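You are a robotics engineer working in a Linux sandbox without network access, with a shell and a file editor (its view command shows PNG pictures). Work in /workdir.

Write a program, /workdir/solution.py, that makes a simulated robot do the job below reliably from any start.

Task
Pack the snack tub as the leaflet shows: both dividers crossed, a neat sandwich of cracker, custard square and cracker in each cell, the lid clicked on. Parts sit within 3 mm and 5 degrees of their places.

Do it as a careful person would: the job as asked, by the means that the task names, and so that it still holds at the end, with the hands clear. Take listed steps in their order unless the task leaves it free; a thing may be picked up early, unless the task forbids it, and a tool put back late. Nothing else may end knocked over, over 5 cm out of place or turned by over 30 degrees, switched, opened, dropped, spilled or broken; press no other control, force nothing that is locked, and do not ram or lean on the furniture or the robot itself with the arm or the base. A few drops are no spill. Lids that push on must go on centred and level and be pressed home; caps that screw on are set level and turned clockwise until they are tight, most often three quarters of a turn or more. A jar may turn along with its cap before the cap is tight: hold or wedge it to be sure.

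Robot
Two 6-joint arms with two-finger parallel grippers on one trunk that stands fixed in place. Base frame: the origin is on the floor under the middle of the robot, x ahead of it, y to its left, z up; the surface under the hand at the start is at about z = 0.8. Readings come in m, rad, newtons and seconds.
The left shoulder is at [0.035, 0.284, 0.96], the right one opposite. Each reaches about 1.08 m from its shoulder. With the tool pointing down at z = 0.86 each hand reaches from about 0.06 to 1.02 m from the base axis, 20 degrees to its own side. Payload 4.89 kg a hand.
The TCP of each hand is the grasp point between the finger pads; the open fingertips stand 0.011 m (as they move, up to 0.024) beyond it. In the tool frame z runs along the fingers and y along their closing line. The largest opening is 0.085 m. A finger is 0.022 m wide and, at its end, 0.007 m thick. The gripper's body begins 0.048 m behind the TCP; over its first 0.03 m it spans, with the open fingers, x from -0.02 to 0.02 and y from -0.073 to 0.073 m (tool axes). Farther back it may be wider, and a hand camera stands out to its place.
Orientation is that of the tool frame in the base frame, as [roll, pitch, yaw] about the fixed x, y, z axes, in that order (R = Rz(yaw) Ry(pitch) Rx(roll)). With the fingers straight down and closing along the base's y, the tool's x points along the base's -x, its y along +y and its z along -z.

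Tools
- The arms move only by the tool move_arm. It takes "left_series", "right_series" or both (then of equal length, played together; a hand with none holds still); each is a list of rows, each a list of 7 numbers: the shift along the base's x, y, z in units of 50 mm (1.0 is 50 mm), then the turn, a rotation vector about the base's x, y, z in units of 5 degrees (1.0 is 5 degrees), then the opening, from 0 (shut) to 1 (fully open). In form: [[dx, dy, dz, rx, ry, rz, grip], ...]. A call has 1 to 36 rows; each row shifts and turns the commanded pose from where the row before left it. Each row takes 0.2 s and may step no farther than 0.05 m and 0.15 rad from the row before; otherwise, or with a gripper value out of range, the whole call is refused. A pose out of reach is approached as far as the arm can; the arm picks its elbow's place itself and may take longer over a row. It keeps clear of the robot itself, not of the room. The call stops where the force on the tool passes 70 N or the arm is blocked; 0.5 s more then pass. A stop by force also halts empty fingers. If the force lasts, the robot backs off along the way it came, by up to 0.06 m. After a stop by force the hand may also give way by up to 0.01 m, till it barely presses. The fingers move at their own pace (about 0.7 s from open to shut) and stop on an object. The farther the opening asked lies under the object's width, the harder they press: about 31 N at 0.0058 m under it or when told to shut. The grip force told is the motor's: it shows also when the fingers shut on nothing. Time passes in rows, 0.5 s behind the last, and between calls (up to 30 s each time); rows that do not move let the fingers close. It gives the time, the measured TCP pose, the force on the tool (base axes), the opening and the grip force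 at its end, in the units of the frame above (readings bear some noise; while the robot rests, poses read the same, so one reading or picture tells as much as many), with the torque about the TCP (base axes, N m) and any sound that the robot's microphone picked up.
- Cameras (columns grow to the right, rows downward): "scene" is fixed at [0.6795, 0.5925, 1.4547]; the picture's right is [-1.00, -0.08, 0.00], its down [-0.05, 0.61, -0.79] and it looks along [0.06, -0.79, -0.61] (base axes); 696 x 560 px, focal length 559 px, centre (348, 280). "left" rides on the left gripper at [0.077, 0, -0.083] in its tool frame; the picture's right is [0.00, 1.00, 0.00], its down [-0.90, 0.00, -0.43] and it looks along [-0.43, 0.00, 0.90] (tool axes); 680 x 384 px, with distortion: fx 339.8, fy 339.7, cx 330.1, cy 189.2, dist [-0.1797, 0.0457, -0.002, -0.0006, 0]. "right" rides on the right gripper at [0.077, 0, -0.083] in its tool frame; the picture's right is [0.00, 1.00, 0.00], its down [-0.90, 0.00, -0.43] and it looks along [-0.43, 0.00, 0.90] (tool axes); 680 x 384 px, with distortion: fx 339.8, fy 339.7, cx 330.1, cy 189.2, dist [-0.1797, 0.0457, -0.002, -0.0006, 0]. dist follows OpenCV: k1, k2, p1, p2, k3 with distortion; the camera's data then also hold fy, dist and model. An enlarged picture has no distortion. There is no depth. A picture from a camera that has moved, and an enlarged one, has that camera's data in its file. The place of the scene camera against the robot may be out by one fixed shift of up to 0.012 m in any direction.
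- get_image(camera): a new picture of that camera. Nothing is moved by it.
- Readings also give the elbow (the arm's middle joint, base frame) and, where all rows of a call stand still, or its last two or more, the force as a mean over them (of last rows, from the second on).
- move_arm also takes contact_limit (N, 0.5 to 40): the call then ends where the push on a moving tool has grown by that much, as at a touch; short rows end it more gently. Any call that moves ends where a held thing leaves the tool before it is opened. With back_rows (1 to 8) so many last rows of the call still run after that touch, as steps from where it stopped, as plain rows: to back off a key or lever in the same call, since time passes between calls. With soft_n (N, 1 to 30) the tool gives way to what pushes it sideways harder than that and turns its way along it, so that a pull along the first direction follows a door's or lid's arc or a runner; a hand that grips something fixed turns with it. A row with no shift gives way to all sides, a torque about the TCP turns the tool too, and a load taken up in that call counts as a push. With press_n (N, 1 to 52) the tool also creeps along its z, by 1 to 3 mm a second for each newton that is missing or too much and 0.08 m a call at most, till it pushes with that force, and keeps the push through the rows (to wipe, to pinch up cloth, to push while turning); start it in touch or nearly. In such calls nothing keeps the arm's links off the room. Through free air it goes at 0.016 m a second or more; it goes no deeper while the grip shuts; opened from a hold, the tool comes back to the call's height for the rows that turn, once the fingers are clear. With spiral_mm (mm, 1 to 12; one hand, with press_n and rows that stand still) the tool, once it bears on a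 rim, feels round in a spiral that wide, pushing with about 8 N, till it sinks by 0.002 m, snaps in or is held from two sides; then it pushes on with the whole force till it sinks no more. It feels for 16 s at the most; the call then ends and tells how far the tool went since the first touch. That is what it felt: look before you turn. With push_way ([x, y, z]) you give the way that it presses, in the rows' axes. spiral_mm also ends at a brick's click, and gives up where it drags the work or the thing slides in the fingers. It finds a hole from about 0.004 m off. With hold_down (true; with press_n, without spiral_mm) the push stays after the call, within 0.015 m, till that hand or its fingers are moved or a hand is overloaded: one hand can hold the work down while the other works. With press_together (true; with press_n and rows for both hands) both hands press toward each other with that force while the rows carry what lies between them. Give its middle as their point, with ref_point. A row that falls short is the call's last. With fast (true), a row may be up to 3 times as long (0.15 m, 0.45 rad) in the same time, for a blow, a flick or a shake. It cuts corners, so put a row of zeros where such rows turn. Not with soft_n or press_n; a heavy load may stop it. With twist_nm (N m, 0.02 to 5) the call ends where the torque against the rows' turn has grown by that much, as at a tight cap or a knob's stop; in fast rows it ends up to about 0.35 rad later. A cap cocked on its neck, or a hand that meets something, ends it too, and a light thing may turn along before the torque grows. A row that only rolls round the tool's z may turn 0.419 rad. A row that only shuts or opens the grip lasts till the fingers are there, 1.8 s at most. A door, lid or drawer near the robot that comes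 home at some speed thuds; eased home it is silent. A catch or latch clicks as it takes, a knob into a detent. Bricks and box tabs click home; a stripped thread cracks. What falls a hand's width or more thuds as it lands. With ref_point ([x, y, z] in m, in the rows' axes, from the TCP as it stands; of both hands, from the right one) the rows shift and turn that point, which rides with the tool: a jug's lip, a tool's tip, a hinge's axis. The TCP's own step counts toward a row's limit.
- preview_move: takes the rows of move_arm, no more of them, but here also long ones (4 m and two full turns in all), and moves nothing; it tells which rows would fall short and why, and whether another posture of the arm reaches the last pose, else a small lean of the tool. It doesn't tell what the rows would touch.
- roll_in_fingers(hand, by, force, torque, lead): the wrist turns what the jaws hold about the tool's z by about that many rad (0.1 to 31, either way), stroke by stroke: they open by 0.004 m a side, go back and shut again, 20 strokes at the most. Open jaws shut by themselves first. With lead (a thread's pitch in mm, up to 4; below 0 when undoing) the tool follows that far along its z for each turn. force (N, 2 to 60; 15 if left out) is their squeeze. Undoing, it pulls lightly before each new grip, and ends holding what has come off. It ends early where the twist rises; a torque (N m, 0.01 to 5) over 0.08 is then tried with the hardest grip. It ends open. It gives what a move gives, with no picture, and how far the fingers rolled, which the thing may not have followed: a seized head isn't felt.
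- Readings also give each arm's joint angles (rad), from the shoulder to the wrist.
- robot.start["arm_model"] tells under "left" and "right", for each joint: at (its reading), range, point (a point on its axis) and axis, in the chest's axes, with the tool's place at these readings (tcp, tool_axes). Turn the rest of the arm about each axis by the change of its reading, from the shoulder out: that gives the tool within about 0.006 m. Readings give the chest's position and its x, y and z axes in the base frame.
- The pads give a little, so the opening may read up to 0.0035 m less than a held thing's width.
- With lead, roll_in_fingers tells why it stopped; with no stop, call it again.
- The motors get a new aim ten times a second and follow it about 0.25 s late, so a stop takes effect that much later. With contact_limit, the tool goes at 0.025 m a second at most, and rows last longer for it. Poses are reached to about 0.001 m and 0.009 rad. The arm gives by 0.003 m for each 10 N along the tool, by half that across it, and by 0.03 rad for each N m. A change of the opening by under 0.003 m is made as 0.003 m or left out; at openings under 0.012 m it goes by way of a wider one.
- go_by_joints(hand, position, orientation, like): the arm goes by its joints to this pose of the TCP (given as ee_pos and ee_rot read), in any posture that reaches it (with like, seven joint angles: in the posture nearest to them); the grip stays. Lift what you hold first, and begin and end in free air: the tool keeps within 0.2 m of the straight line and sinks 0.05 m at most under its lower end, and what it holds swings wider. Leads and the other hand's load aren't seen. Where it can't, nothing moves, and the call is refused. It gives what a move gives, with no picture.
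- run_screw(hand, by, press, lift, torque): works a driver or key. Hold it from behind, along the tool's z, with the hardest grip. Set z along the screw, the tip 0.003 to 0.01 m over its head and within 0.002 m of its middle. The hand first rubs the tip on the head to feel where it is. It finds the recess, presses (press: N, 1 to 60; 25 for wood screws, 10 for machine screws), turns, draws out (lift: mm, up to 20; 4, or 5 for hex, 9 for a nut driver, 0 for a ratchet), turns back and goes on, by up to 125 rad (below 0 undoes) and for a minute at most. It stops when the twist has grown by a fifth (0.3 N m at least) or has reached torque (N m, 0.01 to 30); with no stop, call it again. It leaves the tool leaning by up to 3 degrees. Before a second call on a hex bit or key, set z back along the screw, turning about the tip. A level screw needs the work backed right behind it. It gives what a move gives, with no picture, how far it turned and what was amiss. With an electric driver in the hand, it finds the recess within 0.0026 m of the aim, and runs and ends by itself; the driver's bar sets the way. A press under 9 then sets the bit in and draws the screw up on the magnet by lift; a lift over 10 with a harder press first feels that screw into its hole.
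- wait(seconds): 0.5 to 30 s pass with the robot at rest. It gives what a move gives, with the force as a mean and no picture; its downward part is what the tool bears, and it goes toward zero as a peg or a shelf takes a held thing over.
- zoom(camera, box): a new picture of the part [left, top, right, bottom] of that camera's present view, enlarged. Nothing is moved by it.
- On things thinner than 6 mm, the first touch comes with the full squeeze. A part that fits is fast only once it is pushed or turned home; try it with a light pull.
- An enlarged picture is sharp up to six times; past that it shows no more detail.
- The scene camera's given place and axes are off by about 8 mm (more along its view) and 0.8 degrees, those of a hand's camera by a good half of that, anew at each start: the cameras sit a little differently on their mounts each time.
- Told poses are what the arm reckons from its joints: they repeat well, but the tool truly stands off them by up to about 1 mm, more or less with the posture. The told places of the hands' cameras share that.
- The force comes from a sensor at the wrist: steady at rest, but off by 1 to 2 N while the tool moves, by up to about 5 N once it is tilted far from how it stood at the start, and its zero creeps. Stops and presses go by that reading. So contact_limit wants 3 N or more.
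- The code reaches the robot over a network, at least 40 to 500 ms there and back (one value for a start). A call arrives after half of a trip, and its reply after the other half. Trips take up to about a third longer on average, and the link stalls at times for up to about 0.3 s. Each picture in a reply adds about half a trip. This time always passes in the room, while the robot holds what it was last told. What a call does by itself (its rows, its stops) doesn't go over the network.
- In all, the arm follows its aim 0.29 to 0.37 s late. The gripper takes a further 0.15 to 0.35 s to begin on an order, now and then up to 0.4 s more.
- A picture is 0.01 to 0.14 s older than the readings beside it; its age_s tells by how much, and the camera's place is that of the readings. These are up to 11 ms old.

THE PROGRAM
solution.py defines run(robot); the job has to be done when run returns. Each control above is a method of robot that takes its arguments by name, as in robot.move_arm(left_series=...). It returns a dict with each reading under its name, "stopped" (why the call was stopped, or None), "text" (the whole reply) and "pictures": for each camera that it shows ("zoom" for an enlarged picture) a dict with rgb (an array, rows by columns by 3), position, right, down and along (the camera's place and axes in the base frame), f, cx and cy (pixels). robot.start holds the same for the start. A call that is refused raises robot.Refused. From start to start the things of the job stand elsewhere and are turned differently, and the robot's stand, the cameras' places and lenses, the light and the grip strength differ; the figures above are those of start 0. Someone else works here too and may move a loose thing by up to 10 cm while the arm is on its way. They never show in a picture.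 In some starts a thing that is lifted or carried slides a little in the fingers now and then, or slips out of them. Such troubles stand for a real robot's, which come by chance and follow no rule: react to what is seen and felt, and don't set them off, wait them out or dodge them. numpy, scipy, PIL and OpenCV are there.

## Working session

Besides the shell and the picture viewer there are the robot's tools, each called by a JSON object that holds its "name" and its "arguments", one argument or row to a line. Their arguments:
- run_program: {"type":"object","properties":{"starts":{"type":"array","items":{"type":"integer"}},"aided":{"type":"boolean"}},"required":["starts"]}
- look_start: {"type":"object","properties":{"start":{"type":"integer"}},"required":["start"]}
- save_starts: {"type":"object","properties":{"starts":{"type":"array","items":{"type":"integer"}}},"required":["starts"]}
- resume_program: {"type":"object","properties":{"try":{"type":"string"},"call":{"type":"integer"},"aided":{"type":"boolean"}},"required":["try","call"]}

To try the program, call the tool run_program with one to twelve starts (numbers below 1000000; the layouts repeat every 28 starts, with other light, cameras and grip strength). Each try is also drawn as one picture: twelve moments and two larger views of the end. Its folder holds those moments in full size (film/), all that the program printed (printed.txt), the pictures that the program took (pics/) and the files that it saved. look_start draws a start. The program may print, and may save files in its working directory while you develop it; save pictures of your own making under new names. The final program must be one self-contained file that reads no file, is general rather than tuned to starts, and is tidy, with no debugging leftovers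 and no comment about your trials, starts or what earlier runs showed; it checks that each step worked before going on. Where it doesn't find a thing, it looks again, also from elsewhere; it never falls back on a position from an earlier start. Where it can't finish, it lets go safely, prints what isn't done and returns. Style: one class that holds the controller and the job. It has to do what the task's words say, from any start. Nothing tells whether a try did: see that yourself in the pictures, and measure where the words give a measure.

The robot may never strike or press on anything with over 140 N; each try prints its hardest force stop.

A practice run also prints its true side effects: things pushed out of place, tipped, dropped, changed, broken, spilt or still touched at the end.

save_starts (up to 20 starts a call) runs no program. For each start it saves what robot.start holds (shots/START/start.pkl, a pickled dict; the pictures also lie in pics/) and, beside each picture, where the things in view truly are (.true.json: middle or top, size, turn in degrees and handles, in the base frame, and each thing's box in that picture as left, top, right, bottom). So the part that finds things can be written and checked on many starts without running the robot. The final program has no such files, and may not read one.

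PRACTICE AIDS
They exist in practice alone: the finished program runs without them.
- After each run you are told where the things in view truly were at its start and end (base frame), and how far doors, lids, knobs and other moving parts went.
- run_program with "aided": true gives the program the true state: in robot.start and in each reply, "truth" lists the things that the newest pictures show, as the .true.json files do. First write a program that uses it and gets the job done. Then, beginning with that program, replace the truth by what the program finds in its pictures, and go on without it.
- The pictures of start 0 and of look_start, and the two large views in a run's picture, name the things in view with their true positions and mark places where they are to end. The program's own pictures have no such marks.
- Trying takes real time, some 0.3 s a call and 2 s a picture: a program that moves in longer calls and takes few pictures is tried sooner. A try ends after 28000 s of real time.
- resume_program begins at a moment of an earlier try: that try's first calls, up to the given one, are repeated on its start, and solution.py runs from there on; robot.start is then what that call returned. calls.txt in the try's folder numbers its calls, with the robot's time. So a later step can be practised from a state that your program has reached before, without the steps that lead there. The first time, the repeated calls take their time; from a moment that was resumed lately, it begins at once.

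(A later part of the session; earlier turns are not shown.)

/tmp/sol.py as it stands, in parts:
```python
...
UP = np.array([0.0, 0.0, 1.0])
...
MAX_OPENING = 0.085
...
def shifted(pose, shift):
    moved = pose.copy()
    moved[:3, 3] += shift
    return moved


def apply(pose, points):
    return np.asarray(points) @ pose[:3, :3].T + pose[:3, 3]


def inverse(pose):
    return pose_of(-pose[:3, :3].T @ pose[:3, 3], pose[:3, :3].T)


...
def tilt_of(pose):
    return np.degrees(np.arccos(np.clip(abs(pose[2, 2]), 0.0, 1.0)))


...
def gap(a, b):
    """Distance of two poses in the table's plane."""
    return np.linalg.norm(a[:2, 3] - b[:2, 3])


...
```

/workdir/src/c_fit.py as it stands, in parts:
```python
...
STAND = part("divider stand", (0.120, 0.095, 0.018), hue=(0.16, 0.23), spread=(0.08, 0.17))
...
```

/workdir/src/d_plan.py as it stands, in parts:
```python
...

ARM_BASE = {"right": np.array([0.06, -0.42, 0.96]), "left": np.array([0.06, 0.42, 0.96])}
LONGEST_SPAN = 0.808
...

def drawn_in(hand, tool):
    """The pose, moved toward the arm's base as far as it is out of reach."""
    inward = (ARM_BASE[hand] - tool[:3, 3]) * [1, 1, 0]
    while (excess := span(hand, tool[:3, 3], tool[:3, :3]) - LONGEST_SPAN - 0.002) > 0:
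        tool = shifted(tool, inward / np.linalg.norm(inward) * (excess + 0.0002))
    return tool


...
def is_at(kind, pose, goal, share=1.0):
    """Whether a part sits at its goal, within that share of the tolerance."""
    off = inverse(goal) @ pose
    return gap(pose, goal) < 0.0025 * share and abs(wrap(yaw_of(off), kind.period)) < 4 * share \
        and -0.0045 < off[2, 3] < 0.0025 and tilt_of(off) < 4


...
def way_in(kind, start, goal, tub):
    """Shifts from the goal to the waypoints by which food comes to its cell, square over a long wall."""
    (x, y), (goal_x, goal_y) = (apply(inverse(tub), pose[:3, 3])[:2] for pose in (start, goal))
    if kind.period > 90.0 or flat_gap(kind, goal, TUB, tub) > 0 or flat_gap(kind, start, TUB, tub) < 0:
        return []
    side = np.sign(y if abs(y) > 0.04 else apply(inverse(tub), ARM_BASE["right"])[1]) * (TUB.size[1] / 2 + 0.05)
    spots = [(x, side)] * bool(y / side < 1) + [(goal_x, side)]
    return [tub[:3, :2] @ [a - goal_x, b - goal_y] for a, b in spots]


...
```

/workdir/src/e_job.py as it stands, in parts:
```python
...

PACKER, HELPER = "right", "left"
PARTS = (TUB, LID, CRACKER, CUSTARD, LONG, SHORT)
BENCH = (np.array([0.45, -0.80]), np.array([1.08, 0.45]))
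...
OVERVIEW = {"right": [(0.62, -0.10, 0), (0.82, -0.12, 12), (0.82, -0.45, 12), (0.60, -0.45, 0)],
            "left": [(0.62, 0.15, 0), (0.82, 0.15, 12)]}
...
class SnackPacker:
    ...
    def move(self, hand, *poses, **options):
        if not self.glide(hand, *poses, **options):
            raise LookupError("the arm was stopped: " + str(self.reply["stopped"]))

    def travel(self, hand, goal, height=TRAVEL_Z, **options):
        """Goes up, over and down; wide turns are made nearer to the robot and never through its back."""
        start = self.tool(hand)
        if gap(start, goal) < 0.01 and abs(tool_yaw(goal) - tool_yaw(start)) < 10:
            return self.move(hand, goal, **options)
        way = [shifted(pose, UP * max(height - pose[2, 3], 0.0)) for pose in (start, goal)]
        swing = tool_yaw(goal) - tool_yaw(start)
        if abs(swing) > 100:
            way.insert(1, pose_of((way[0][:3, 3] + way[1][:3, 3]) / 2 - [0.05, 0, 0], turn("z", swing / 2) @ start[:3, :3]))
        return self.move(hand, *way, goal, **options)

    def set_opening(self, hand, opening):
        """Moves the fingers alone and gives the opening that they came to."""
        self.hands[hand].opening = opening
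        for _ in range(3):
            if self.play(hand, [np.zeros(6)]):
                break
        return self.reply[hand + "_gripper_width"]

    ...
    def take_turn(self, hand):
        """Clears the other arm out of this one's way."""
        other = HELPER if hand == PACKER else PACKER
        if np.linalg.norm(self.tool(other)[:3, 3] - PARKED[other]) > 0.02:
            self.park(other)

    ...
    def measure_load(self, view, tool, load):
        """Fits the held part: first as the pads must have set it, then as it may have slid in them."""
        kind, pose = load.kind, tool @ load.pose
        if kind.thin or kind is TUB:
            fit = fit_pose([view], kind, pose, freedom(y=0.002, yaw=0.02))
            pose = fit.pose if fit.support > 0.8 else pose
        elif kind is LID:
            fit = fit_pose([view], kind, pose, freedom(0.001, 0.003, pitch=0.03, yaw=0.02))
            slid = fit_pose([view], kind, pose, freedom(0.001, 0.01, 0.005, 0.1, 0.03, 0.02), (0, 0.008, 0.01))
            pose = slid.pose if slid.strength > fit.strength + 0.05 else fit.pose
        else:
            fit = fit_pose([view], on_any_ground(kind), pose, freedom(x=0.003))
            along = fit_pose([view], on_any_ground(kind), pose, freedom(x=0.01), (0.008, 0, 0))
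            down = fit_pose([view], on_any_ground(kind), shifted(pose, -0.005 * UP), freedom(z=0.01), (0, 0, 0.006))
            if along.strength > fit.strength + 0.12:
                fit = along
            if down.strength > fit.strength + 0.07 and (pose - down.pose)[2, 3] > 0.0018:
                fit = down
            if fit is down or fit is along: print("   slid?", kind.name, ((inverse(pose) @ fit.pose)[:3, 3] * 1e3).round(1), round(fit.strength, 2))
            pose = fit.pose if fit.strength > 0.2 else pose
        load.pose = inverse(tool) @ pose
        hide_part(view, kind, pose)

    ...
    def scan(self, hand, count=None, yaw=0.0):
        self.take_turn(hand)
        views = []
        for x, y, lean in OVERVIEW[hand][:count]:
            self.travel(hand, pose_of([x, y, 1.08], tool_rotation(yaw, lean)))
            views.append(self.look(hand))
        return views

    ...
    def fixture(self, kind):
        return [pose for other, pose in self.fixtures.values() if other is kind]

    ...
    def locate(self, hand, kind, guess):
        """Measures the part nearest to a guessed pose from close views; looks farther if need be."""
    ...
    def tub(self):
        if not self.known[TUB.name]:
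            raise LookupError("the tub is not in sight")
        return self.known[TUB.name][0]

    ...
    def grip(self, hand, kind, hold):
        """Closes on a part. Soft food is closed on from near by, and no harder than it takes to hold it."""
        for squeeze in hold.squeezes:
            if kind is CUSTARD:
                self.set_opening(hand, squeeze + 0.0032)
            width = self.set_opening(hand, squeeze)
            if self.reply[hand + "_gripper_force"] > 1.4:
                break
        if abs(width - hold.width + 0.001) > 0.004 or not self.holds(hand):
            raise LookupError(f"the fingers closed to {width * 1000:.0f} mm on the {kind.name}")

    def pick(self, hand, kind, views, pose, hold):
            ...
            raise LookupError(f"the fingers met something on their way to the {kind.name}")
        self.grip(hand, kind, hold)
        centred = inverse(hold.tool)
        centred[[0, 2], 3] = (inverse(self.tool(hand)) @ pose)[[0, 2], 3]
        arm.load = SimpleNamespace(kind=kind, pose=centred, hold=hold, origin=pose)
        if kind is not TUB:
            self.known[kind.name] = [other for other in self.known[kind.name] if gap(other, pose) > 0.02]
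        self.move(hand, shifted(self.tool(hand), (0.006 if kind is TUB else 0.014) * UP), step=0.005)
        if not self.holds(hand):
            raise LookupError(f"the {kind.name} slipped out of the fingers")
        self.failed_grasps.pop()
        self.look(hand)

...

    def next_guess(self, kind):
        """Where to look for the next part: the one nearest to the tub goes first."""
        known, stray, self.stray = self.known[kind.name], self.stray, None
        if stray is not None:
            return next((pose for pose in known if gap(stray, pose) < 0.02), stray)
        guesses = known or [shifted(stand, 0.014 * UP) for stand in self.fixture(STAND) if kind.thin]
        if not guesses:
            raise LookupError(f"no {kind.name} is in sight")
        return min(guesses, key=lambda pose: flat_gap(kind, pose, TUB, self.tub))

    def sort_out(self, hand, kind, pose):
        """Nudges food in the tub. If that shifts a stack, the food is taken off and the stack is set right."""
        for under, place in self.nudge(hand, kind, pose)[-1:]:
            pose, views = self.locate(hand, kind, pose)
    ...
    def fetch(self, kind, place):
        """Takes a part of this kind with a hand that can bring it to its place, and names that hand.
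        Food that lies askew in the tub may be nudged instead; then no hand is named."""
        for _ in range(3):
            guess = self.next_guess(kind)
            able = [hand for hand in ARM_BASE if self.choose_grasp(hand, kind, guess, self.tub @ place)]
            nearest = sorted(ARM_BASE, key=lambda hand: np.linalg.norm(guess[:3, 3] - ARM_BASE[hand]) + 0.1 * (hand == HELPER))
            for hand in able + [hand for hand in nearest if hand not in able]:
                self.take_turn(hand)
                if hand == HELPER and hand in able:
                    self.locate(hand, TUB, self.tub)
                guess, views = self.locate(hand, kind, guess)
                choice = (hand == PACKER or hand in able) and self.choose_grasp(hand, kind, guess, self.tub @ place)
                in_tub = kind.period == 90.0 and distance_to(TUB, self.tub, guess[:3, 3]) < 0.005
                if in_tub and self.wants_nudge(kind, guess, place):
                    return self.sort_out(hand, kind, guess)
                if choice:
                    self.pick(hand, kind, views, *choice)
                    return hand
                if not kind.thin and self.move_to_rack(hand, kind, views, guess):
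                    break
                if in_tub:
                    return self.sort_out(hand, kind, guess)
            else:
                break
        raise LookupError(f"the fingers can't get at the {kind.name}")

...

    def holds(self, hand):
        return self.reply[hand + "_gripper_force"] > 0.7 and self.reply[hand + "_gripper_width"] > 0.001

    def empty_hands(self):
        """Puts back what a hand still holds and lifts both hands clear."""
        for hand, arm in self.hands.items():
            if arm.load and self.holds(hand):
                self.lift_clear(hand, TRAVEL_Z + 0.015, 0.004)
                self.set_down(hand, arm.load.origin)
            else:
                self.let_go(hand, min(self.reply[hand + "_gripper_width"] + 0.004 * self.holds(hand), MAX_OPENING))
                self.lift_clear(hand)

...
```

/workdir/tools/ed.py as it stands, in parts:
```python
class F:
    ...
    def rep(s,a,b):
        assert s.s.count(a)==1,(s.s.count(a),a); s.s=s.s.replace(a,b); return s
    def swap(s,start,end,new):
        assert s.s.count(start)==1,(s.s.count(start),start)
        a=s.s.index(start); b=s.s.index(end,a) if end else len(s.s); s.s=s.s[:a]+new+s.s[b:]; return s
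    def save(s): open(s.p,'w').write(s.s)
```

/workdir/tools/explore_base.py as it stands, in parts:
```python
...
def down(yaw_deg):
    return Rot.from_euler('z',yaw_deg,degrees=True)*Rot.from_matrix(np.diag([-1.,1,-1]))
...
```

```bash
cd /workdir; cat src/c_fit.py
```

```text
# ---------------------------------------------------------------- parts and their looks

def part(name, size, top=0.0, count=1, corner=0.0, bevel=(0, 0), hue=(0, 0), spread=(1, 1), cue=(0, 0, 0)):
    """A box with rounded corners and edges (bevel: top, foot). top: how far over the table to look
    for it; hue: log(R/G), log(G/B) against the table's colour; cue: weights of R, G, B that
    rise from its surroundings into the part."""
    return SimpleNamespace(name=name, size=np.array(size), top=TABLE_Z + top, count=count, corner=corner,
                           bevel=bevel, hue=np.array(hue), spread=np.array(spread), cue=np.array(cue, np.float32),
                           thin=size[1] < 0.01, period=90.0 if size[0] == size[1] else 180.0)


TUB = part("tub", (0.1966, 0.1466, 0.046), 0.030, 1, 0.009, (0.0008, 0.003),
           (-0.105, -0.25), (0.06, 0.10), (-0.25, -0.75, 1))
LID = part("lid", (0.205, 0.155, 0.012), 0.016, 1, 0.013, (0.004, 0.001),
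           (-0.60, 0.17), (0.32, 0.20), (-0.7, 1, -0.3))
CRACKER = part("cracker", (0.0609, 0.0609, 0.0056), 0.0194, 8, 0.005, (0.001, 0.0017),
               (0.09, 0.37), (0.065, 0.16), (0.3, 0.9, -1))
CUSTARD = part("custard square", (0.0569, 0.0569, 0.011), 0.016, 4, 0.004, (0.001, 0.0017),
               (-0.05, 0.27), (0.045, 0.16), (-0.5, 1.2, -0.6))
WHITE = dict(hue=(-0.07, -0.11), spread=(0.05, 0.06), cue=(-0.3, 0.3, 0.6))
LONG = part("long divider", (0.1896, 0.003, 0.030), 0.038, **WHITE)
SHORT = part("short divider", (0.1394, 0.003, 0.030), 0.038, **WHITE)
BOARD = part("board", (0.170, 0.130, 0.008), 0.008, hue=(-0.70, -0.60), spread=(0.40, 0.25))
STAND = part("divider stand", (0.120, 0.095, 0.018), hue=(0.16, 0.23), spread=(0.08, 0.17))


def on_any_ground(kind):
    """The same part, with any step in colour counting as its edge."""
    return SimpleNamespace(**{**vars(kind), "cue": None})


def hues(rgb):
    logs = np.log(np.maximum(rgb, 0) + 3.0)
    return np.stack([logs[..., 0] - logs[..., 1], logs[..., 1] - logs[..., 2]], -1)


def table_colour(views):
    """The commonest beige in the views, with green as 1: it serves as the white point."""
    pixels = np.concatenate([cv2.blur(v.rgb, (5, 5))[::4, ::4][v.clear[::4, ::4] > 0] for v in views])
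    found = hues(pixels[(pixels[:, 1] > 80) & (pixels.max(1) < 240)])
    centre = np.array([0.10, 0.18])
    for width in (0.08, 0.06, 0.04, 0.03, 0.03, 0.03):
        weights = np.exp(-0.5 * (((found - centre) / [0.6 * width, width]) ** 2).sum(1)) + 1e-12
        centre = weights @ found / weights.sum()
    return np.array([np.exp(centre[0]), 1.0, np.exp(-centre[1])], np.float32)


def likeness(view, kind):
    """How well each pixel's colour matches the part, from 0 to 1."""
    if kind.name not in view.cues:
        smooth = cv2.GaussianBlur(view.rgb, (0, 0), 1.0)
        off = (((hues(smooth) - kind.hue) / kind.spread) ** 2).sum(2)
        dark = 0.6 * view.light if kind.thin else 30
        lit = np.clip((smooth.max(2) - dark) / 20, 0, 1)
        view.cues[kind.name] = (lit / (1 + off ** 3)).astype(np.float32)
    return view.cues[kind.name]


def footprint(kind, pose, margin=0.0):
    """The corners of the part's outline on the table."""
    half = kind.size[:2] / 2 + margin
    return apply(pose, [[half[0] * a, half[1] * b, 0] for a, b in ((1, 1), (-1, 1), (-1, -1), (1, -1))])[:, :2]


def distance_to(kind, pose, points):
    """Signed distance of points from a part's box."""
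    beyond = abs(apply(inverse(pose), points)) - kind.size / 2
    return np.linalg.norm(np.maximum(beyond, 0), axis=-1) + np.minimum(beyond.max(-1), 0)


def hide_part(view, kind, pose, margin=3):
    view.clear[silhouette_mask(view, apply(pose, box_corners(-kind.size / 2, kind.size / 2)), margin)] = 0


def mosaic(views, images, grid):
    """The images laid onto a plane, near views weighing most, and where any of them shows it."""
    total, weights = 0.0, 0.0
    for view, image in zip(views, images):
        pixels, local = project(view, grid), apply(inverse(view.pose), grid)
        weight = sample(view.clear, pixels) * (local[..., 2] > 0.02) / (local ** 2).sum(2) ** 3
        weight *= ~is_behind(view, grid, view.screens)
        total, weights = total + sample(image, pixels) * weight, weights + weight
    return (total / (weights + 1e-9)).astype(np.float32), (weights > 0).astype(np.float32)


def propose(views, kind, top, low, high, least):
    """Level poses, with the part's top at that height, where its colour fills its outline."""
    step = 0.0015 if kind.thin else 0.002 if kind.size[0] < 0.1 else 0.004
    middle, radius = np.add(low, high) / 2, np.linalg.norm(np.subtract(high, low)) / 2 + kind.size[0] / 2
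    grid = plane_grid(middle - radius, middle + radius, step, top)
    contents = (CRACKER, CUSTARD) if kind is TUB else ()
    alike, seen = mosaic(views, [likeness(view, kind) + sum(0.5 * likeness(view, food) for food in contents)
                                 for view in views], grid)
    bright, _ = mosaic(views, [view.rgb @ kind.cue / view.light for view in views], grid)
    layers = np.dstack([alike, seen, bright])
    size, hub = len(grid), (len(grid) - 1) / 2
    length, width = (2 * np.round((kind.size[:2] / step - 1) / 2) + 1).astype(int)
    best, best_yaw = np.zeros(seen.shape, np.float32), np.zeros(seen.shape)

    def total(image, rows, columns):
        return cv2.boxFilter(image, -1, (int(columns), int(rows)), normalize=False, borderType=cv2.BORDER_CONSTANT)

    def share(sums):
        return sums[..., 0] / (sums[..., 1] + 0.5)

    for yaw in np.arange(0.0, kind.period, 1.0 if kind.thin else 5.0):
        warp = cv2.getRotationMatrix2D((hub, hub), -yaw, 1.0)
        turned = cv2.warpAffine(layers, warp, (size, size))
        if kind.thin:
            # The top edge is a bright ridge whose white stops at both ends.
            line = cv2.blur(turned[..., 2], (1, 5))
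            ridge = np.clip((line - np.maximum(np.roll(line, 3, 1), np.roll(line, -3, 1))) / 0.05, 0, 1)
            body = total(np.dstack([ridge * turned[..., 0], turned[..., 1]]), length, 1)
            stub, end = total(turned[..., 0] + 0.6 * (1 - turned[..., 1]), 7, 1) / 7, length // 2
            stops = [np.roll(stub, way * (end - 5), 0) - np.roll(stub, way * (end + 6), 0) for way in (1, -1)]
            score = share(body) * (0.75 + 0.75 * np.minimum(*stops))
            cover = body[..., 1] / length
        else:
            body = total(turned, length, width)
            ring = total(turned, length + 8, width + 8) - body
            score = share(body) - share(ring)
            cover = np.minimum(body[..., 1] / (length * width), ring[..., 1] / (8 * (length + width + 8)))
        score = score * np.clip((cover - 0.4) / 0.35, 0, 1) * (0.7 + 0.3 * cover)
        score = cv2.warpAffine(score.astype(np.float32), warp, (size, size), flags=cv2.WARP_INVERSE_MAP)
        best_yaw[score > best] = yaw
        best = np.maximum(best, score)
    best *= ((grid[..., :2] >= low) & (grid[..., :2] <= high)).all(2)
    found = []
    while best.max() > least and len(found) < kind.count + 3:
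        i, j = np.unravel_index(best.argmax(), best.shape)
        pose = flat_pose(*grid[i, j, :2], max(top - kind.size[2] / 2, TABLE_Z + kind.size[2] / 2), best_yaw[i, j])
        found.append((float(best[i, j]), pose))
        best[(abs(apply(inverse(pose), grid)[..., :2]) < np.maximum(0.8 * kind.size[:2], 0.02)).all(2)] = 0
    return found


# ---------------------------------------------------------------- fitting outlines

def outline(view, kind, pose):
    """Points on the part's contour as the camera sees it: place, direction, outward normal, side."""
    eye = apply(inverse(pose), view.pose[:3, 3])
    rows = []
    for side, (axis, sign) in enumerate(((0, 1), (0, -1), (1, 1), (1, -1))):
        other = 1 - axis
        span = max(kind.size[other] / 2 - kind.corner - 0.002, 0.0)
        faces_eye = bool(sign * eye[axis] > kind.size[axis] / 2)
        if kind.thin and faces_eye and axis == 0:
            continue
        faces_eye &= not kind.thin
        half = kind.size / 2 - kind.bevel[faces_eye]
        level = np.sign(eye[2]) * (-1 if faces_eye else 1)
        count = int(np.clip(2 * span / 0.003, 1, 40))
        for offset in np.linspace(-span, span, count) if count > 1 else [0.0]:
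            point, way, out = np.zeros(3), np.zeros(3), np.zeros(3)
            point[axis], point[other], point[2] = sign * half[axis], offset, level * half[2]
            way[other], out[axis], out[2] = 1, sign, level
            rows.append((*point, *way, *out, side, faces_eye, kind.bevel[faces_eye]))
    rows = np.array(rows)
    points, ways, outs = apply(pose, rows[:, :3]), rows[:, 3:6] @ pose[:3, :3].T, rows[:, 6:9] @ pose[:3, :3].T
    normals = np.cross(points - view.pose[:3, 3], ways)
    normals *= (np.sign((normals * outs).sum(1)) / np.linalg.norm(normals, axis=1))[:, None]
    return SimpleNamespace(points=points + rows[:, 11:] * normals, ways=ways, normals=normals,
                           side=rows[:, 9].astype(int), foot=rows[:, 10] > 0)


def edge_profiles(view, kind, edges, offsets):
    """For each contour point, how steeply the part's cue falls at each outward offset."""
    width = 0.001 if kind.corner else 0.0008
    spots = edges.points[:, None] + offsets[None, :, None] * edges.normals[:, None]
    pixels = [project(view, spots + slide * edges.ways[:, None]) for slide in (-width, 0, width)]
    colours = np.mean([sample(view.rgb, p) for p in pixels], 0)
    clear = np.min([sample(view.clear, p) for p in pixels], 0) > 0.99
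    clear &= ~is_behind(view, spots, view.screens)
    step = offsets[1] - offsets[0]
    pixel = step / np.median(np.linalg.norm(np.diff(pixels[1], axis=1), axis=2)).clip(1e-3)
    sigma = max(1.1 * pixel / step, 0.8)
    colours = cv2.GaussianBlur(colours, (2 * int(3 * sigma) + 1, 1), sigma, borderType=cv2.BORDER_REPLICATE)
    steps = -np.gradient(colours, axis=1) * sigma * 2.5 / view.light
    fall = np.linalg.norm(steps, axis=2) / 2 if kind.cue is None else steps @ kind.cue
    clear = cv2.erode(clear.astype(np.uint8), np.ones((1, 2 * int(2 * sigma) + 1))) > 0
    return fall * clear, clear, pixel


def search_pose(views, kind, pose, shift, swing):
    """Slides and turns the outline over the pictures to where most of it lies on edges."""
    shift = np.array([shift, shift, 0.0] if np.isscalar(shift) else shift)
    step = max(shift.max() / 12, 0.0005)
    lever = np.linalg.norm(kind.size[:2]) / 2
    extent = 1.5 * shift.max() + np.radians(swing) * lever + 0.003
    offsets = np.arange(-extent, extent, step / 2)
    slides = [np.arange(-reach, reach + 1e-9, step) for reach in shift]
    turns = np.radians(np.linspace(-swing, swing, 2 * int(np.radians(swing) * lever / step / 1.5) + 1)) if swing else [0]
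    trials = np.stack(np.meshgrid(*slides, turns, indexing="ij"), -1).reshape(-1, 4)
    score = np.zeros(len(trials))
    for view in views:
        edges = outline(view, kind, pose)
        fall, clear, _ = edge_profiles(view, kind, edges, offsets)
        fall = np.tanh(np.maximum(fall, 0) / 0.12) + 0.15 * ~clear
        sides = np.bincount(edges.side)[edges.side]
        swung = (np.cross(pose[:3, 2], edges.points - pose[:3, 3]) * edges.normals).sum(1)
        rates = np.column_stack([edges.normals @ pose[:3, :3], swung])
        for row, rate, weight in zip(fall, rates, np.sqrt(sides.max() / sides)):
            score += weight * np.interp(trials @ rate, offsets, row)
    best = trials[score.argmax()]
    return pose @ flat_pose(*best[:3], np.degrees(best[3]))


def find_edges(view, kind, pose, window, growth=0.0):
    """The contour points with the offset and the trust of the edge found near each."""
    edges = outline(view, kind, pose)
    edges.points += growth * edges.normals
    offsets = np.arange(-window - 0.003, window + 0.003, 0.0002)
    fall, clear, pixel = edge_profiles(view, kind, edges, offsets)
    window = max(window, 1.5 * pixel)
    index = (fall * np.exp(-0.5 * (offsets / window) ** 2))[:, 1:-1].argmax(1) + 1
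    rows = np.arange(len(fall))
    for _ in range(4):
        index = np.clip(index + np.sign(fall[rows, index + 1] - fall[rows, index - 1]).astype(int)
                        * (fall[rows, index] < np.maximum(fall[rows, index + 1], fall[rows, index - 1])),
                        1, len(offsets) - 2)
    before, peak, after = fall[rows, index - 1], fall[rows, index], fall[rows, index + 1]
    edges.offset = offsets[index] + 0.0001 * (before - after) / np.minimum(before - 2 * peak + after, -1e-9)
    edges.visible = clear[:, abs(offsets) < 0.0008].all(1)
    found = edges.visible & (peak > 0.02) & (peak >= np.maximum(before, after)) & (before * after > 0)
    edges.offset[~found] = 0
    edges.found, edges.pixel, edges.strength = found, pixel, np.tanh(peak / 0.12)
    edges.trust = found * np.clip(peak / 0.08, 0, 1) * np.where(edges.foot, 0.5, 1.0) / max(0.4 * pixel, 0.0002)
    return edges


def freedom(x=1e-6, y=1e-6, z=1e-6, roll=1e-6, pitch=1e-6, yaw=1e-6):
    """How far a pose may be expected to be off along and about the part's own axes."""
    return np.array([x, y, z, roll, pitch, yaw])


LEVEL = freedom(0.02, 0.02, yaw=0.3)
FREE = freedom(0.02, 0.02, 0.01, 0.2, 0.2, 0.3)


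def fit_pose(views, kind, pose, spread, shift=0.0, swing=0.0):
    """Fits the part's outline to the pictures. spread is its freedom; shift and swing widen the
    search. The outline may also grow or shrink a little, since light and blur shift all edges alike."""
    prior, growth, spread = pose, 0.0, np.append(spread, 0.0003)
    if np.any(shift):
        pose = search_pose(views, kind, pose, shift, swing)
    loose = spread[3:5].max() > 0.05 or spread[2] > 0.003
    for window in ((0.003, 0.002) if loose else ()) + (0.0015, 0.001, 0.0007):
        found = [find_edges(view, kind, pose, window, growth) for view in views]
        points, normals, offsets, trust = (np.concatenate([getattr(e, key) for e in found])
                                           for key in ("points", "normals", "offset", "trust"))
        pixel = np.concatenate([np.full(len(e.points), e.pixel) for e in found])
        local, facing = apply(inverse(pose), points), normals @ pose[:3, :3]
        rates = np.column_stack([facing, np.cross(local, facing), np.ones(len(local))])
        drift = inverse(prior) @ pose
        drift = np.concatenate([drift[:3, 3], Rotation.from_matrix(drift[:3, :3]).as_rotvec(), [growth]])
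        twist = np.zeros(7)
        for scale in (2.0, 1.0, 0.6, 0.4):
            miss = (offsets - rates @ twist) / np.maximum(scale * window, 0.6 * pixel)
            weights = 0.25 * trust ** 2 / (1 + miss ** 2) ** 2
            normal = rates.T @ (rates * weights[:, None]) + np.diag(spread ** -2.0)
            twist = np.linalg.solve(normal, rates.T @ (weights * offsets) - drift / spread ** 2)
        pose, growth = pose @ small_move(twist[:6]), growth + twist[6]
    miss = offsets - rates @ twist
    visible, hit, strength = (np.concatenate([getattr(e, key) for e in found]) for key in ("visible", "found", "strength"))
    agree = hit & (abs(miss) < np.maximum(0.0007, pixel))
    return SimpleNamespace(pose=pose, seen=visible.mean(), support=agree.sum() / max(visible.sum(), 1),
                           strength=strength[agree].sum() / max(visible.sum(), 1), growth=growth)


def fit_loose(views, kind, pose, shift=0.0, swing=0.0):
    """Fits a part that may lie aslant; one that is nearly level is taken to be level."""
    fit = fit_pose(views, kind, pose, FREE, shift, swing)
    sag = np.sin(np.radians(tilt_of(fit.pose))) * kind.size[0] / 2
    if sag > 0.0042:
        return fit
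    level = fit_pose(views, kind, flat_pose(*fit.pose[:3, 3], yaw_of(fit.pose)), freedom(0.02, 0.02, 0.01, yaw=0.3))
    return level if sag < 0.0019 or level.support > fit.support - 0.03 else fit


def in_sight(view, kind, pose):
    """The share of the part's top that the view shows."""
    spots = apply(pose, plane_grid(-kind.size / 2, kind.size / 2 + 1e-6, kind.size[0] / 6, kind.size[2] / 2))
    return float(np.mean(sample(view.clear, project(view, spots)) * (apply(inverse(view.pose), spots)[..., 2] > 0.02)))


def in_stand(views, pose):
    """Whether the stand's wood shows on either side of a divider."""
    grid = apply(pose, plane_grid((-0.045, -0.02), (0.045, 0.02), 0.002, -0.005))
    return mosaic(views, [likeness(view, STAND) for view in views], grid)[0].mean() > 0.2


def detect(views, kind, low, high, last=None):
    """Poses of the parts of this kind that the views show in that area, the surest first.
    last: a pose where one was before."""
    proposals = propose(views, kind, kind.top, low, high, 0.1 if kind is TUB else 0.4)
    if kind is LID:
        proposals += propose(views, kind, TABLE_Z + 0.052, low, high, 0.4)
    found = []
    for score, pose in [(0.3, last)] * (last is not None) + proposals:
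        showing = [view for view in views if in_sight(view, kind, pose) > 0.4] or views
        if kind.thin:
            fit = fit_pose(showing, kind, pose, LEVEL, 0.012, 2)
            sure = fit.support > 0.3 and in_stand(showing, fit.pose)
        elif kind is TUB:
            plainest = max(views, key=lambda view: in_sight(view, kind, pose) - gap(view.pose, pose))
            rough = max((fit_pose([plainest], kind, pose @ flat_pose(0, 0, 0, yaw), LEVEL, 0.04, 8) for yaw in (0, 90)),
                        key=lambda fit: fit.support * fit.seen ** 0.5)
            fit = fit_pose(showing, kind, rough.pose, LEVEL, 0.005, 2)
            sure = score + max(fit.support, rough.support - 0.05) > 1.0
        else:
            rough = fit_pose(showing, kind, pose, FREE, 0.008, 6).pose if kind is LID else pose
            fit = fit_loose(showing, kind, rough, 0.004 * (kind is not LID), 5)
            sure = fit.support > 0.45 and (kind is LID or score + fit.strength > 1.0)
        if sure and fit.seen > 0.25:
            found.append((fit.support + score, fit.pose))
    poses = []
    for _, pose in sorted(found, key=lambda item: -item[0]):
        if all(gap(pose, other) > 0.03 for other in poses):
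            poses.append(pose)
    return poses


def colour_evidence(view, kind, grid, solids, others):
    """For points in space, how far the view speaks for (+) or against (-) the part being there.
    Other parts of its kind explain their own colour, and solids may hide it."""
    alike = likeness(view, kind).copy()
    for pose in others:
        explained = silhouette_mask(view, apply(pose, box_corners(-kind.size / 2, kind.size / 2)), 3)
        alike[explained] = np.minimum(alike[explained], 0.5)
    points = grid.reshape(len(grid), -1, 3)
    evidence = sample(cv2.GaussianBlur((alike - 0.4) * view.clear, (0, 0), 3), project(view, points))
    return np.where(is_behind(view, points, solids), np.maximum(evidence, 0), evidence).reshape(grid.shape[:-1])


def surface(kind):
    """Points spread over a part's six faces, with the outward area that each stands for."""
    counts = np.clip(np.round(kind.size / 0.009), 1, 10).astype(int)
    points, areas = [], []
    for axis in range(3):
        for side in (1, -1):
            ticks = [[side / 2] if k == axis else (np.arange(count) + 0.5) / count - 0.5 for k, count in enumerate(counts)]
            face = np.stack(np.meshgrid(*ticks), -1).reshape(-1, 3) * kind.size
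            points += list(face)
            areas += [side * np.eye(3)[axis] * kind.size.prod() / kind.size[axis] / len(face)] * len(face)
    return np.array(points), np.array(areas)


def search_fallen(views, kind, spot, solids, others):
    """Finds a part that lies at any slant near a spot: a swarm of poses climbs toward those whose
    silhouettes best cover its colour, and the outline fit picks among them. None if nothing shows."""
    step, reach = (0.0025, 0.11) if kind.size[0] < 0.1 else (0.004, 0.19)
    low = np.array([spot[0] - reach, spot[1] - reach, TABLE_Z - 0.01])
    shape = np.array([2 * reach, 2 * reach, 0.04 + 0.4 * reach]) // step
    grid = low + step * np.moveaxis(np.indices(shape.astype(int)), 0, -1)
    evidence = np.stack([colour_evidence(view, kind, grid, solids, others) for view in views], -1)
    sunk = np.any([distance_to(other, at, grid) < -0.002 for other, at in solids], 0)
    evidence[sunk] = evidence[:, :, -1] = -0.4
    seeds = np.maximum(evidence.mean(-1), 0).ravel() ** 3
    if not seeds.any():
        return None
    points, areas = surface(kind)
    eyes = np.array([view.pose[:3, 3] for view in views])

    def merit(positions, rotations):
        axes = rotations.as_matrix().transpose(0, 2, 1)
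        cells = np.clip(np.round((positions[:, None] + points @ axes - low) / step), 0, shape - 1).astype(int)
        sights = eyes - positions[:, None]
        sights /= np.linalg.norm(sights, axis=2, keepdims=True) ** 3
        return (evidence[tuple(cells.T)].swapaxes(0, 1) * np.maximum(areas @ axes @ sights.transpose(0, 2, 1), 0)).sum((1, 2))

    random = np.random.default_rng(0)
    positions = grid.reshape(-1, 3)[random.choice(len(seeds), 4000, p=seeds / seeds.sum())]
    rotations = Rotation.from_euler("zxz", random.random((4000, 3)) ** [1, 2, 1] * [360, 90, 360], degrees=True)
    best = np.argsort(-merit(positions, rotations))[:60]
    for spread in np.geomspace(0.007, 0.0007, 24):
        parents = np.repeat(best, 20)
        jumps = random.normal(0, spread, (len(parents), 6)) * (np.arange(len(parents)) % 20 > 0)[:, None]
        positions = positions[parents] + jumps[:, :3]
        rotations = Rotation.from_rotvec(jumps[:, 3:] * 2 / kind.size[0]) * rotations[parents]
        merits = merit(positions, rotations)
        best = merits.reshape(-1, 20).argmax(1) + np.arange(0, len(parents), 20)
        best = best[np.argsort(-merits[best])][:max(len(best) - 3, 8)]
    fits = []
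    for position, axes in zip(positions[best], rotations[best].as_matrix()):
        pose = pose_of(position, axes if axes[2, 2] > 0 else axes @ turn("x", 180))
        fits.append(fit_loose(views, kind, fit_pose(views, kind, pose, FREE).pose))
    fits = [fit for fit in fits if fit.seen > 0.2 and all(np.linalg.norm((fit.pose - at)[:3, 3]) > 0.004 for at in others)]
    return max(fits, key=lambda fit: fit.strength, default=None)


def end_offset(view, kind, pose):
    """How far along its x a divider, seen end-on over the blue tub, lies from the pose."""
    way = np.sign(apply(inverse(pose), view.pose[:3, 3])[0])
    offsets = np.arange(-0.020, 0.014, 0.0002)
    spots = [[[way * (kind.size[0] / 2 + offset), aside, -kind.size[2] / 2] for offset in offsets]
             for aside in (-0.007, 0.007, -0.001, 0.0, 0.001)]
    cue = sample(view.rgb, project(view, apply(pose, spots))) @ [0.5, 0.5, -0.8]
    contrast = cue[2:].max(0) - cue[:2].mean(0)
    body = np.median(contrast[:30])
    if body < 0.06 * view.light:
        return 0.0
    return way * offsets[np.cumsum(np.clip(contrast / body, 0, 1) - 0.5).argmax()]
```

```bash
cd /workdir; sed -n 555,600p src/e_job.py; cat tools/ed.py tools/build.sh tools/devtail.py tools/x_drop.py
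```

```text
            while self.feel(hand)[0] - free < TOUCH_FORCE and self.tool(hand)[2, 3] > lowest:
                self.feel(hand, RESOLUTION[2])
            self.play(hand, [twist / count])
        self.feel(hand)

    def nudge(self, hand, kind, pose):
        """Brings food that lies askew in the tub to the middle of its cell: by its high edge if
        it leans and the fingers get behind that, else by its top. Gives what was dragged along under it."""
        leans = tilt_of(pose) > 10
        downhill = pose[:3, 2] * [1, 1, 0] / np.sin(np.radians(tilt_of(pose))) if leans else np.zeros(3)
        cell = min((self.tub @ place for _, place in STEPS[2:6]), key=lambda at: gap(at, shifted(pose, 0.02 * downhill)))
        shift, swing = (cell - pose)[:3, 3] * [1, 1, 0], wrap(yaw_of(cell) - yaw_of(pose), kind.period)
        tools = [end @ hold.tool for hold in grasps(kind) for end in turns_of(cell, 180)]
        tool = next((tool for tool in tools if reaches(hand, shifted(tool, 0.04 * UP))), tools[0])
        tool = pose_of([*pose[:2, 3], top_of(kind, pose) + 0.004], turn("z", -swing) @ tool[:3, :3])
        tool = tool @ pose_of([0, 0, -tip_length(NUDGE_OPENING)])
        path = [shifted(tool, -0.0075 * UP - back * downhill) for back in np.arange(0.08, 0, -0.001)]
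        behind = next((at for at in path if clearance(at, NUDGE_OPENING, [(kind, pose)]) < 0.004), tool)
        pushes = leans and clearance(behind, NUDGE_OPENING, self.solids(kind, pose)) > 0
        start = behind if pushes else tool
        self.hands[hand].opening = NUDGE_OPENING
        self.failed_grasps, self.stray = [], pose
        self.travel(hand, shifted(start, (TRAVEL_Z + 0.01 - start[2, 3]) * UP))
        self.move(hand, start, step=0.004, contact_limit=4)
        print("Nudge", kind.name, pushes, (shift * 1e3).round(1), round(swing), round(tilt_of(pose)))
        if pushes:
            self.glide(hand, shifted(start, (max(shift @ downhill, 0.0) + 0.007) * downhill), step=0.002, contact_limit=4)
        else:
            self.drag(hand, np.array([*shift, 0, 0, np.radians(swing)]), 2 * (top_of(kind, pose) - pose[2, 3]) + 0.003)
        self.lift_clear(hand)
        return [(other, place) for other, place in self.packed[2:] if gap(self.tub @ place, cell) < 0.01 and not pushes]

    # ------------------------------------------------------------ the job

    def better_spot(self, tub):
        """A free spot, and a grasp to get the tub there, where the arm reaches its cells with less effort."""
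        staying = packing_effort(PACKER, tub, np.zeros((1, 3)))[0]
        if self.packed and np.isfinite(staying):
            return None
        obstacles = self.obstacles(TUB, tub)
        ground = cv2.convexHull(np.float32(np.concatenate([footprint(kind, pose) for kind, pose in obstacles + [(TUB, tub)]])))
        shifts = plane_grid((-0.2, -0.2), (0.2, 0.2), 0.005, 0.0).reshape(-1, 3)
        spots = []
        for angle in range(-90, 90, 5):
            turned = tub @ flat_pose(0, 0, 0, angle)
            costs = packing_effort(PACKER, turned, shifts) + 0.7 + 8 * np.linalg.norm(shifts, axis=1) + abs(angle) / 150
class F:
    def __init__(s,p): s.p='/workdir/src/'+p; s.s=open(s.p).read()
    def rep(s,a,b):
        assert s.s.count(a)==1,(s.s.count(a),a); s.s=s.s.replace(a,b); return s
    def swap(s,start,end,new):
        assert s.s.count(start)==1,(s.s.count(start),start)
        a=s.s.index(start); b=s.s.index(end,a) if end else len(s.s); s.s=s.s[:a]+new+s.s[b:]; return s
    def save(s): open(s.p,'w').write(s.s)
#!/bin/bash
# build.sh [final|dev] [experiment.py]
cd /workdir
cat src/[a-e]_*.py > /tmp/sol.py
[ "$1" != final ] && cat tools/devtail.py $2 >> /tmp/sol.py
python3 -c "exec(open('/tmp/sol.py').read())" && cp /tmp/sol.py solution.py && wc -l solution.py


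# ---- development harness ----
import pickle as _pk, traceback as _tb, time as _time
_LOG = []
_print0, _OUT = print, []
def print(*a, **k):
    line = ' '.join(map(str, a)); _OUT.append('%d %s' % (len(_LOG) - 1, line))
    if line[:1].isupper() or line.startswith('  File') or globals().get('LOUD'): _print0(len(_LOG) - 1, line.replace('the commanded pose is now the measured one', '')[:150])
class _Recorder:
    def __init__(self, robot):
        self._r, self.start, self.Refused = robot, robot.start, robot.Refused
        _LOG.append(dict(call='start', args={}, reply=robot.start, notes=[]))
    def __getattr__(self, name):
        fn = getattr(self._r, name)
        def call(**kw):
            reply = fn(**kw)
            import sys
            f, st = sys._getframe(1), []
            while f:
                if 'self' in f.f_locals and f.f_code.co_name not in ('call', 'play', 'glide', 'wrapped'): st.append(f.f_code.co_name)
                f = f.f_back
            _LOG.append(dict(call=name, args=kw, reply=reply, stack=st[::-1], notes=[]))
            return reply
        return call
_fit0, _view0 = fit_pose, make_view
def make_view(*a, **k):
    v = _view0(*a, **k); v.index = len(_LOG) - 1; return v
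def fit_pose(views, kind, pose, freedom, shift=0.0, swing=0.0):
    import sys
    r = _fit0(views, kind, pose, freedom, shift, swing)
    if _LOG: _LOG[-1]['notes'].append(dict(by=sys._getframe(1).f_code.co_name, kind=kind.name, views=[v.index for v in views], prior=pose, freedom=freedom, shift=shift, swing=swing, pose=r.pose, support=r.support, seen=r.seen, strength=r.strength, growth=r.growth))
    return r
_look0 = SnackPacker.look
def _look(self, hand):
    n = len(_LOG); arm = self.hands[hand]
    try: return _look0(self, hand)
    finally:
        if len(_LOG) > n: _LOG[n]['state'] = dict(seat=arm.seat, rise=arm.rise, white=arm.white, width=self.reply[hand + '_gripper_width'], load=None if not arm.load else (arm.load.kind.name, arm.load.pose, arm.load.hold.tool), known={k: list(v) for k, v in self.known.items()}, fixtures=[(k.name, p) for k, p in self.fixtures.values()])
SnackPacker.look = _look
_run0 = run
def run(robot):
    try:
        (globals().get('experiment') or _run0)(_Recorder(robot))
    except Exception:
        _print0(*[l for l in _tb.format_exc().splitlines() if l.startswith("  File") or not l.startswith(" ")][-3:], sep="\n")
    finally:
        open('out.txt', 'w').write('\n'.join(_OUT) + '\n')
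        with open('log.pkl', 'wb') as f: _pk.dump(_LOG, f)
DROP=dict(kinds=('cracker','custard square','lid'),chance=0.6,near=0.6,seed=1)
def experiment(robot):
    """the whole job, with parts let fall on purpose somewhere along their way"""
    P=SnackPacker(robot); rng=np.random.default_rng(int(abs(robot.start['right_ee_pos'][0])*1e5)+DROP.get('seed',0)); play=P.play; S=SimpleNamespace(step=-1,left=None)
    carry=P.carry
    def staged(hand,goal):
        load=P.hands[hand].load
        if S.step!=len(P.packed) and load.kind.name in DROP['kinds'] and flat_gap(load.kind,goal,TUB,P.tub)<0:
            S.step=len(P.packed)
            if rng.random()<DROP['chance']:
                far=gap(P.tool(hand)@load.pose,goal); S.goal=goal
                S.left=rng.uniform(0.004,min(0.14,far)) if rng.random()<DROP['near'] else rng.uniform(0.004,far)
        try: carry(hand,goal)
        finally: S.left=None
    def dropping(hand,rows,**o):
        arm=P.hands[hand]
        if S.left is not None and arm.load:
            at=arm.tool
            for k,row in enumerate(rows):
                at=twisted(at,row)
                if gap(at@arm.load.pose,S.goal)<S.left:
                    share=rng.random(); play(hand,list(rows[:k])+[row*share],**o); arm.opening=min(arm.load.hold.width+0.012,MAX_OPENING)
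                    play(hand,[row*0.3]*2); play(hand,[np.zeros(6)]); S.left=None
                    print('DROP',len(P.packed),arm.load.kind.name,(apply(inverse(P.tub),(arm.tool@arm.load.pose)[:3,3])*1e3).round())
                    raise LookupError('staged')
        return play(hand,rows,**o)
    P.carry=staged; P.play=dropping
    P.run()
```

```bash
cd /workdir/tools; cat > /tmp/e1.py <<'EOF'
from ed import F
f=F('e_job.py')
f.rep('''            raise LookupError("the arm was stopped: " + str(self.reply["stopped"]))

    def travel(''','''            raise LookupError("the arm was stopped: " + str(self.reply["stopped"]))
        load = self.hands[hand].load
        if load and not self.holds(hand):
            raise LookupError(f"the {load.kind.name} slipped out of the fingers")

    def holds(self, hand):
        """Whether the fingers press on something; pads that bounce are given time to settle."""
        for _ in range(3):
            if self.reply[hand + "_gripper_force"] > 0.7 and self.reply[hand + "_gripper_width"] > 0.001:
                return True
            self.reply = self.robot.wait(seconds=0.5)
        return False

    def travel(''')
f.swap('''    def holds(self, hand):
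        return self.reply''','    def empty_hands','')
f.rep('''        if not self.holds(hand):
            raise LookupError(f"the {kind.name} slipped out of the fingers")
        self.failed_grasps.pop()''','''        self.failed_grasps.pop()''')
f.rep('''            width = self.set_opening(hand, squeeze)
            if self.reply[hand + "_gripper_force"] > 1.4:
                break
''','''            forces = []
            for _ in range(3):
                width = self.set_opening(hand, squeeze)
                forces.append(self.reply[hand + "_gripper_force"])
            if np.mean(forces[1:]) > 1.4:
                break
''')
f.rep('''        self.take_turn(hand)
        views = []
        for x, y, lean in OVERVIEW''','''        self.take_turn(hand)
        self.hands[hand].opening = MAX_OPENING
        views = []
        for x, y, lean in OVERVIEW''')
f.swap('    def next_guess(self, kind):','        if not guesses:','''    def next_guess(self, kind):
        """Where to look for the next part: one that was lost on the way goes first, then the one nearest to the tub."""
        stray, self.stray = self.stray, None
        if stray is not None:
            for pose in self.known[kind.name]:
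                if gap(stray, pose) < 0.02:
                    return pose
            with suppress(LookupError):
                hand = hands_by_distance(stray)[0]
                self.take_turn(hand)
                return self.locate(hand, kind, stray)[0]
        guesses = self.known[kind.name] or [shifted(stand, 0.014 * UP) for stand in self.fixture(STAND) if kind.thin]
''')
f.rep('''            nearest = sorted(ARM_BASE, key=lambda hand: np.linalg.norm(guess[:3, 3] - ARM_BASE[hand]) + 0.1 * (hand == HELPER))
            for hand in able + [hand for hand in nearest if hand not in able]:''','''            for hand in able + [hand for hand in hands_by_distance(guess) if hand not in able]:''')
f.rep('''            if along.strength > fit.strength + 0.12:
                fit = along
            if down.strength > fit.strength + 0.07 and''','''            if along.merit > fit.merit + 0.12:
                fit = along
            if down.merit > fit.merit + 0.07 and''')
f.rep('PACKER, HELPER = "right", "left"\n','')
f.save()
f=F('c_fit.py')
f.rep('''    return SimpleNamespace(pose=pose, seen=visible.mean(), support=agree.sum() / max(visible.sum(), 1),
                           strength=strength[agree].sum() / max(visible.sum(), 1), growth=growth)''','''    support, strength = np.array([agree.sum(), strength[agree].sum()]) / max(visible.sum(), 1)
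    return SimpleNamespace(pose=pose, seen=visible.mean(), support=support, strength=strength,
                           merit=strength - 100 * abs(growth))''')
f.save()
f=F('d_plan.py')
f.rep('''ARM_BASE = {''','''PACKER, HELPER = "right", "left"
ARM_BASE = {''')
f.rep('''def drawn_in(''','''def hands_by_distance(pose):
    return sorted(ARM_BASE, key=lambda hand: np.linalg.norm(pose[:3, 3] - ARM_BASE[hand]) + 0.1 * (hand == HELPER))


def drawn_in(''')
f.rep('''        and -0.0045 < off[2, 3] < 0.0025 and tilt_of(off) < 4''','''        and -0.0045 < off[2, 3] < (0.0045 if kind.thin else 0.0025) and tilt_of(off) < (2 if kind.thin else 8)''')
f.rep('apply(inverse(tub), ARM_BASE["right"])','apply(inverse(tub), ARM_BASE[PACKER])')
f.save()
EOF
PYTHONPATH=. python3 /tmp/e1.py; sed -i 's/, growth=r.growth))/, growth=(r.strength - r.merit) \/ 100))/' devtail.py; ./build.sh dev; cat x_div.py | head -40; cat dbg.py | head -70
```

```text
1758 solution.py
def experiment(robot):
    """insert each divider several times with deliberate errors"""
    P=SnackPacker(robot); rng=np.random.default_rng(int(abs(robot.start['right_ee_pos'][0])*1e4))
    for hand in (PACKER, HELPER): P.calibrate(hand)
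    P.survey(); P.make_tub_reachable()
    work_in,release=P.work_in,P.release
    def off_line(hand,goal,low):
        load=P.hands[hand].load
        P.e=e=rng.uniform(-1,1,3)*[1.0,1.0,1.0]*1e-3
        goal=goal@flat_pose(e[0],e[1],0,np.degrees(2*e[2]/load.kind.size[0]))
        P.move(hand,shifted(P.tool_for(hand,goal),P.height_over(hand,goal)*UP),step=0.003)
        return work_in(hand,goal,low)
    P.work_in=off_line; P.release=lambda hand:None
    for kind,place in STEPS[:2]:
        hand=P.fetch(kind,place)
        for k in range(4):
            n=len(_LOG); m=len(_OUT)
            try: P.insert_divider(hand,kind,place); ok=True
            except LookupError as t: ok=str(t)
            T=[t for t in P.reply['truth'] if t['name']==kind.name]
            print('Try',kind.name[:5],(P.e*1e3).round(1),ok,len(_LOG)-n,T and T[0]['tilt'],[round(float(l.split()[3])*1e3) for l in _OUT[m:] if 'caught' in l])
            if k<3:
                P.move(hand,shifted(P.tool(hand),(0.065-P.height_over(hand,P.tub@place))*UP),step=0.002)
        release(hand); print('Sits',P.sits_right(kind,place)); P.packed.append((kind,place))
"""dbg.py run [list a b | show i j k ...]"""
import sys; sys.path.insert(0,'/workdir/tools')
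from data import *
exec(libs('a','b','c','d')); G=globals()
KINDS={k.name:k for k in (TUB,LID,CRACKER,CUSTARD,LONG,SHORT)}
TN={'tub':'snack tub','lid':'snack tub lid','cracker':'plain cracker'}
def getview(L,i):
    e=L[i]; st=e['state']; h=e['args']['camera']
    v=make_view(e['reply']['pictures'][h],np.eye(4) if st['seat'] is None else st['seat'],st['rise']); v.rgb/=st['white']
    v.tool=v.told@inverse(CAMERA); hide_fingers(v,v.tool,st['width'],5); v.index=i; return v
def truth_err(L,i,kind,pose):
    T=[t for t in (L[i]['reply'].get('truth') or []) if t['name']==TN.get(kind,kind)]
    if not T: return ''
    t=min(T,key=lambda t:np.linalg.norm(np.array(t['centre'])-pose[:3,3])); c=np.array(t['centre'])
    if kind=='lid': c[2]-=0.008
    return 'err %s y%.0f t%.0f/%.0f'%(((pose[:3,3]-c)*1e3).round(1),wrap(yaw_of(pose)-t['yaw'],KINDS[kind].period),tilt_of(pose),t['tilt'])
def listing(L,a,b,moves=True):
    for i in range(a,min(b,len(L))):
        e=L[i]; r=e['reply']
        if e['call']=='move_arm':
            h='right' if 'right_series' in e['args'] else 'left'
            if moves or r['stopped']: print(i,'/'.join(e['stack'][-3:]),len(e['args'][h+'_series']),np.array(r[h+'_ee_pos']),'F',r[h+'_wrist_force'],'w %.1f %.1fN'%(r[h+'_gripper_width']*1e3,r[h+'_gripper_force']),(r['stopped'] or '')[:70])
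        elif e['call']=='get_image':
            print(i,'IMG','/'.join(e['stack'][-3:-1]))
            for n in e['notes']:
                if n['by']!='detect' or len(e['notes'])<5: print('     ',n['by'],n['kind'],'sup %.2f str %.2f seen %.2f g%.1f'%(n['support'],n.get('strength',0),n['seen'],n.get('growth',0)*1e3),n['pose'][:3,3],'%.2f'%yaw_of(n['pose']),truth_err(L,i,n['kind'],n['pose']))
def show(L,ids,out='a.png',cols=2,scale=1):
    ids=[next(j for j in range(i,len(L)) if 'state' in L[j]) for i in ids]
    ims=[]
    for i in ids:
        v=getview(L,i); fits=[(KINDS[n['kind']],n['pose']) for e in L[i:i+2] for n in e['notes'] if i in n['views']]
        ims.append(draw(G,v,fits))
    sheet(ims,out,cols,scale,ids)
def moved(L,thr=0.0025):
    last={}
    for i,e in enumerate(L):
        for t in (e['reply'].get('truth') or []):
            c=np.array(t['centre']); l=last.setdefault(t['name'],[])
            if l and min(np.linalg.norm(c-o) for o in l[-8:])>thr and not e.get('state',{}).get('load',None): print(i,'/'.join(e.get('stack',[])[-4:-2]),t['name'],c,t['yaw'],t['tilt'])
            if not l or min(np.linalg.norm(c-o) for o in l)>thr: l.append(c)
if __name__=='__main__':
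    L=load(sys.argv[1]); n=[int(x) for x in sys.argv[3:]]
    if sys.argv[2]=='list': listing(L,*n)
    elif sys.argv[2]=='fits': listing(L,*n,moves=False)
    elif sys.argv[2]=='moved': moved(L)
    else: show(L,n)
```

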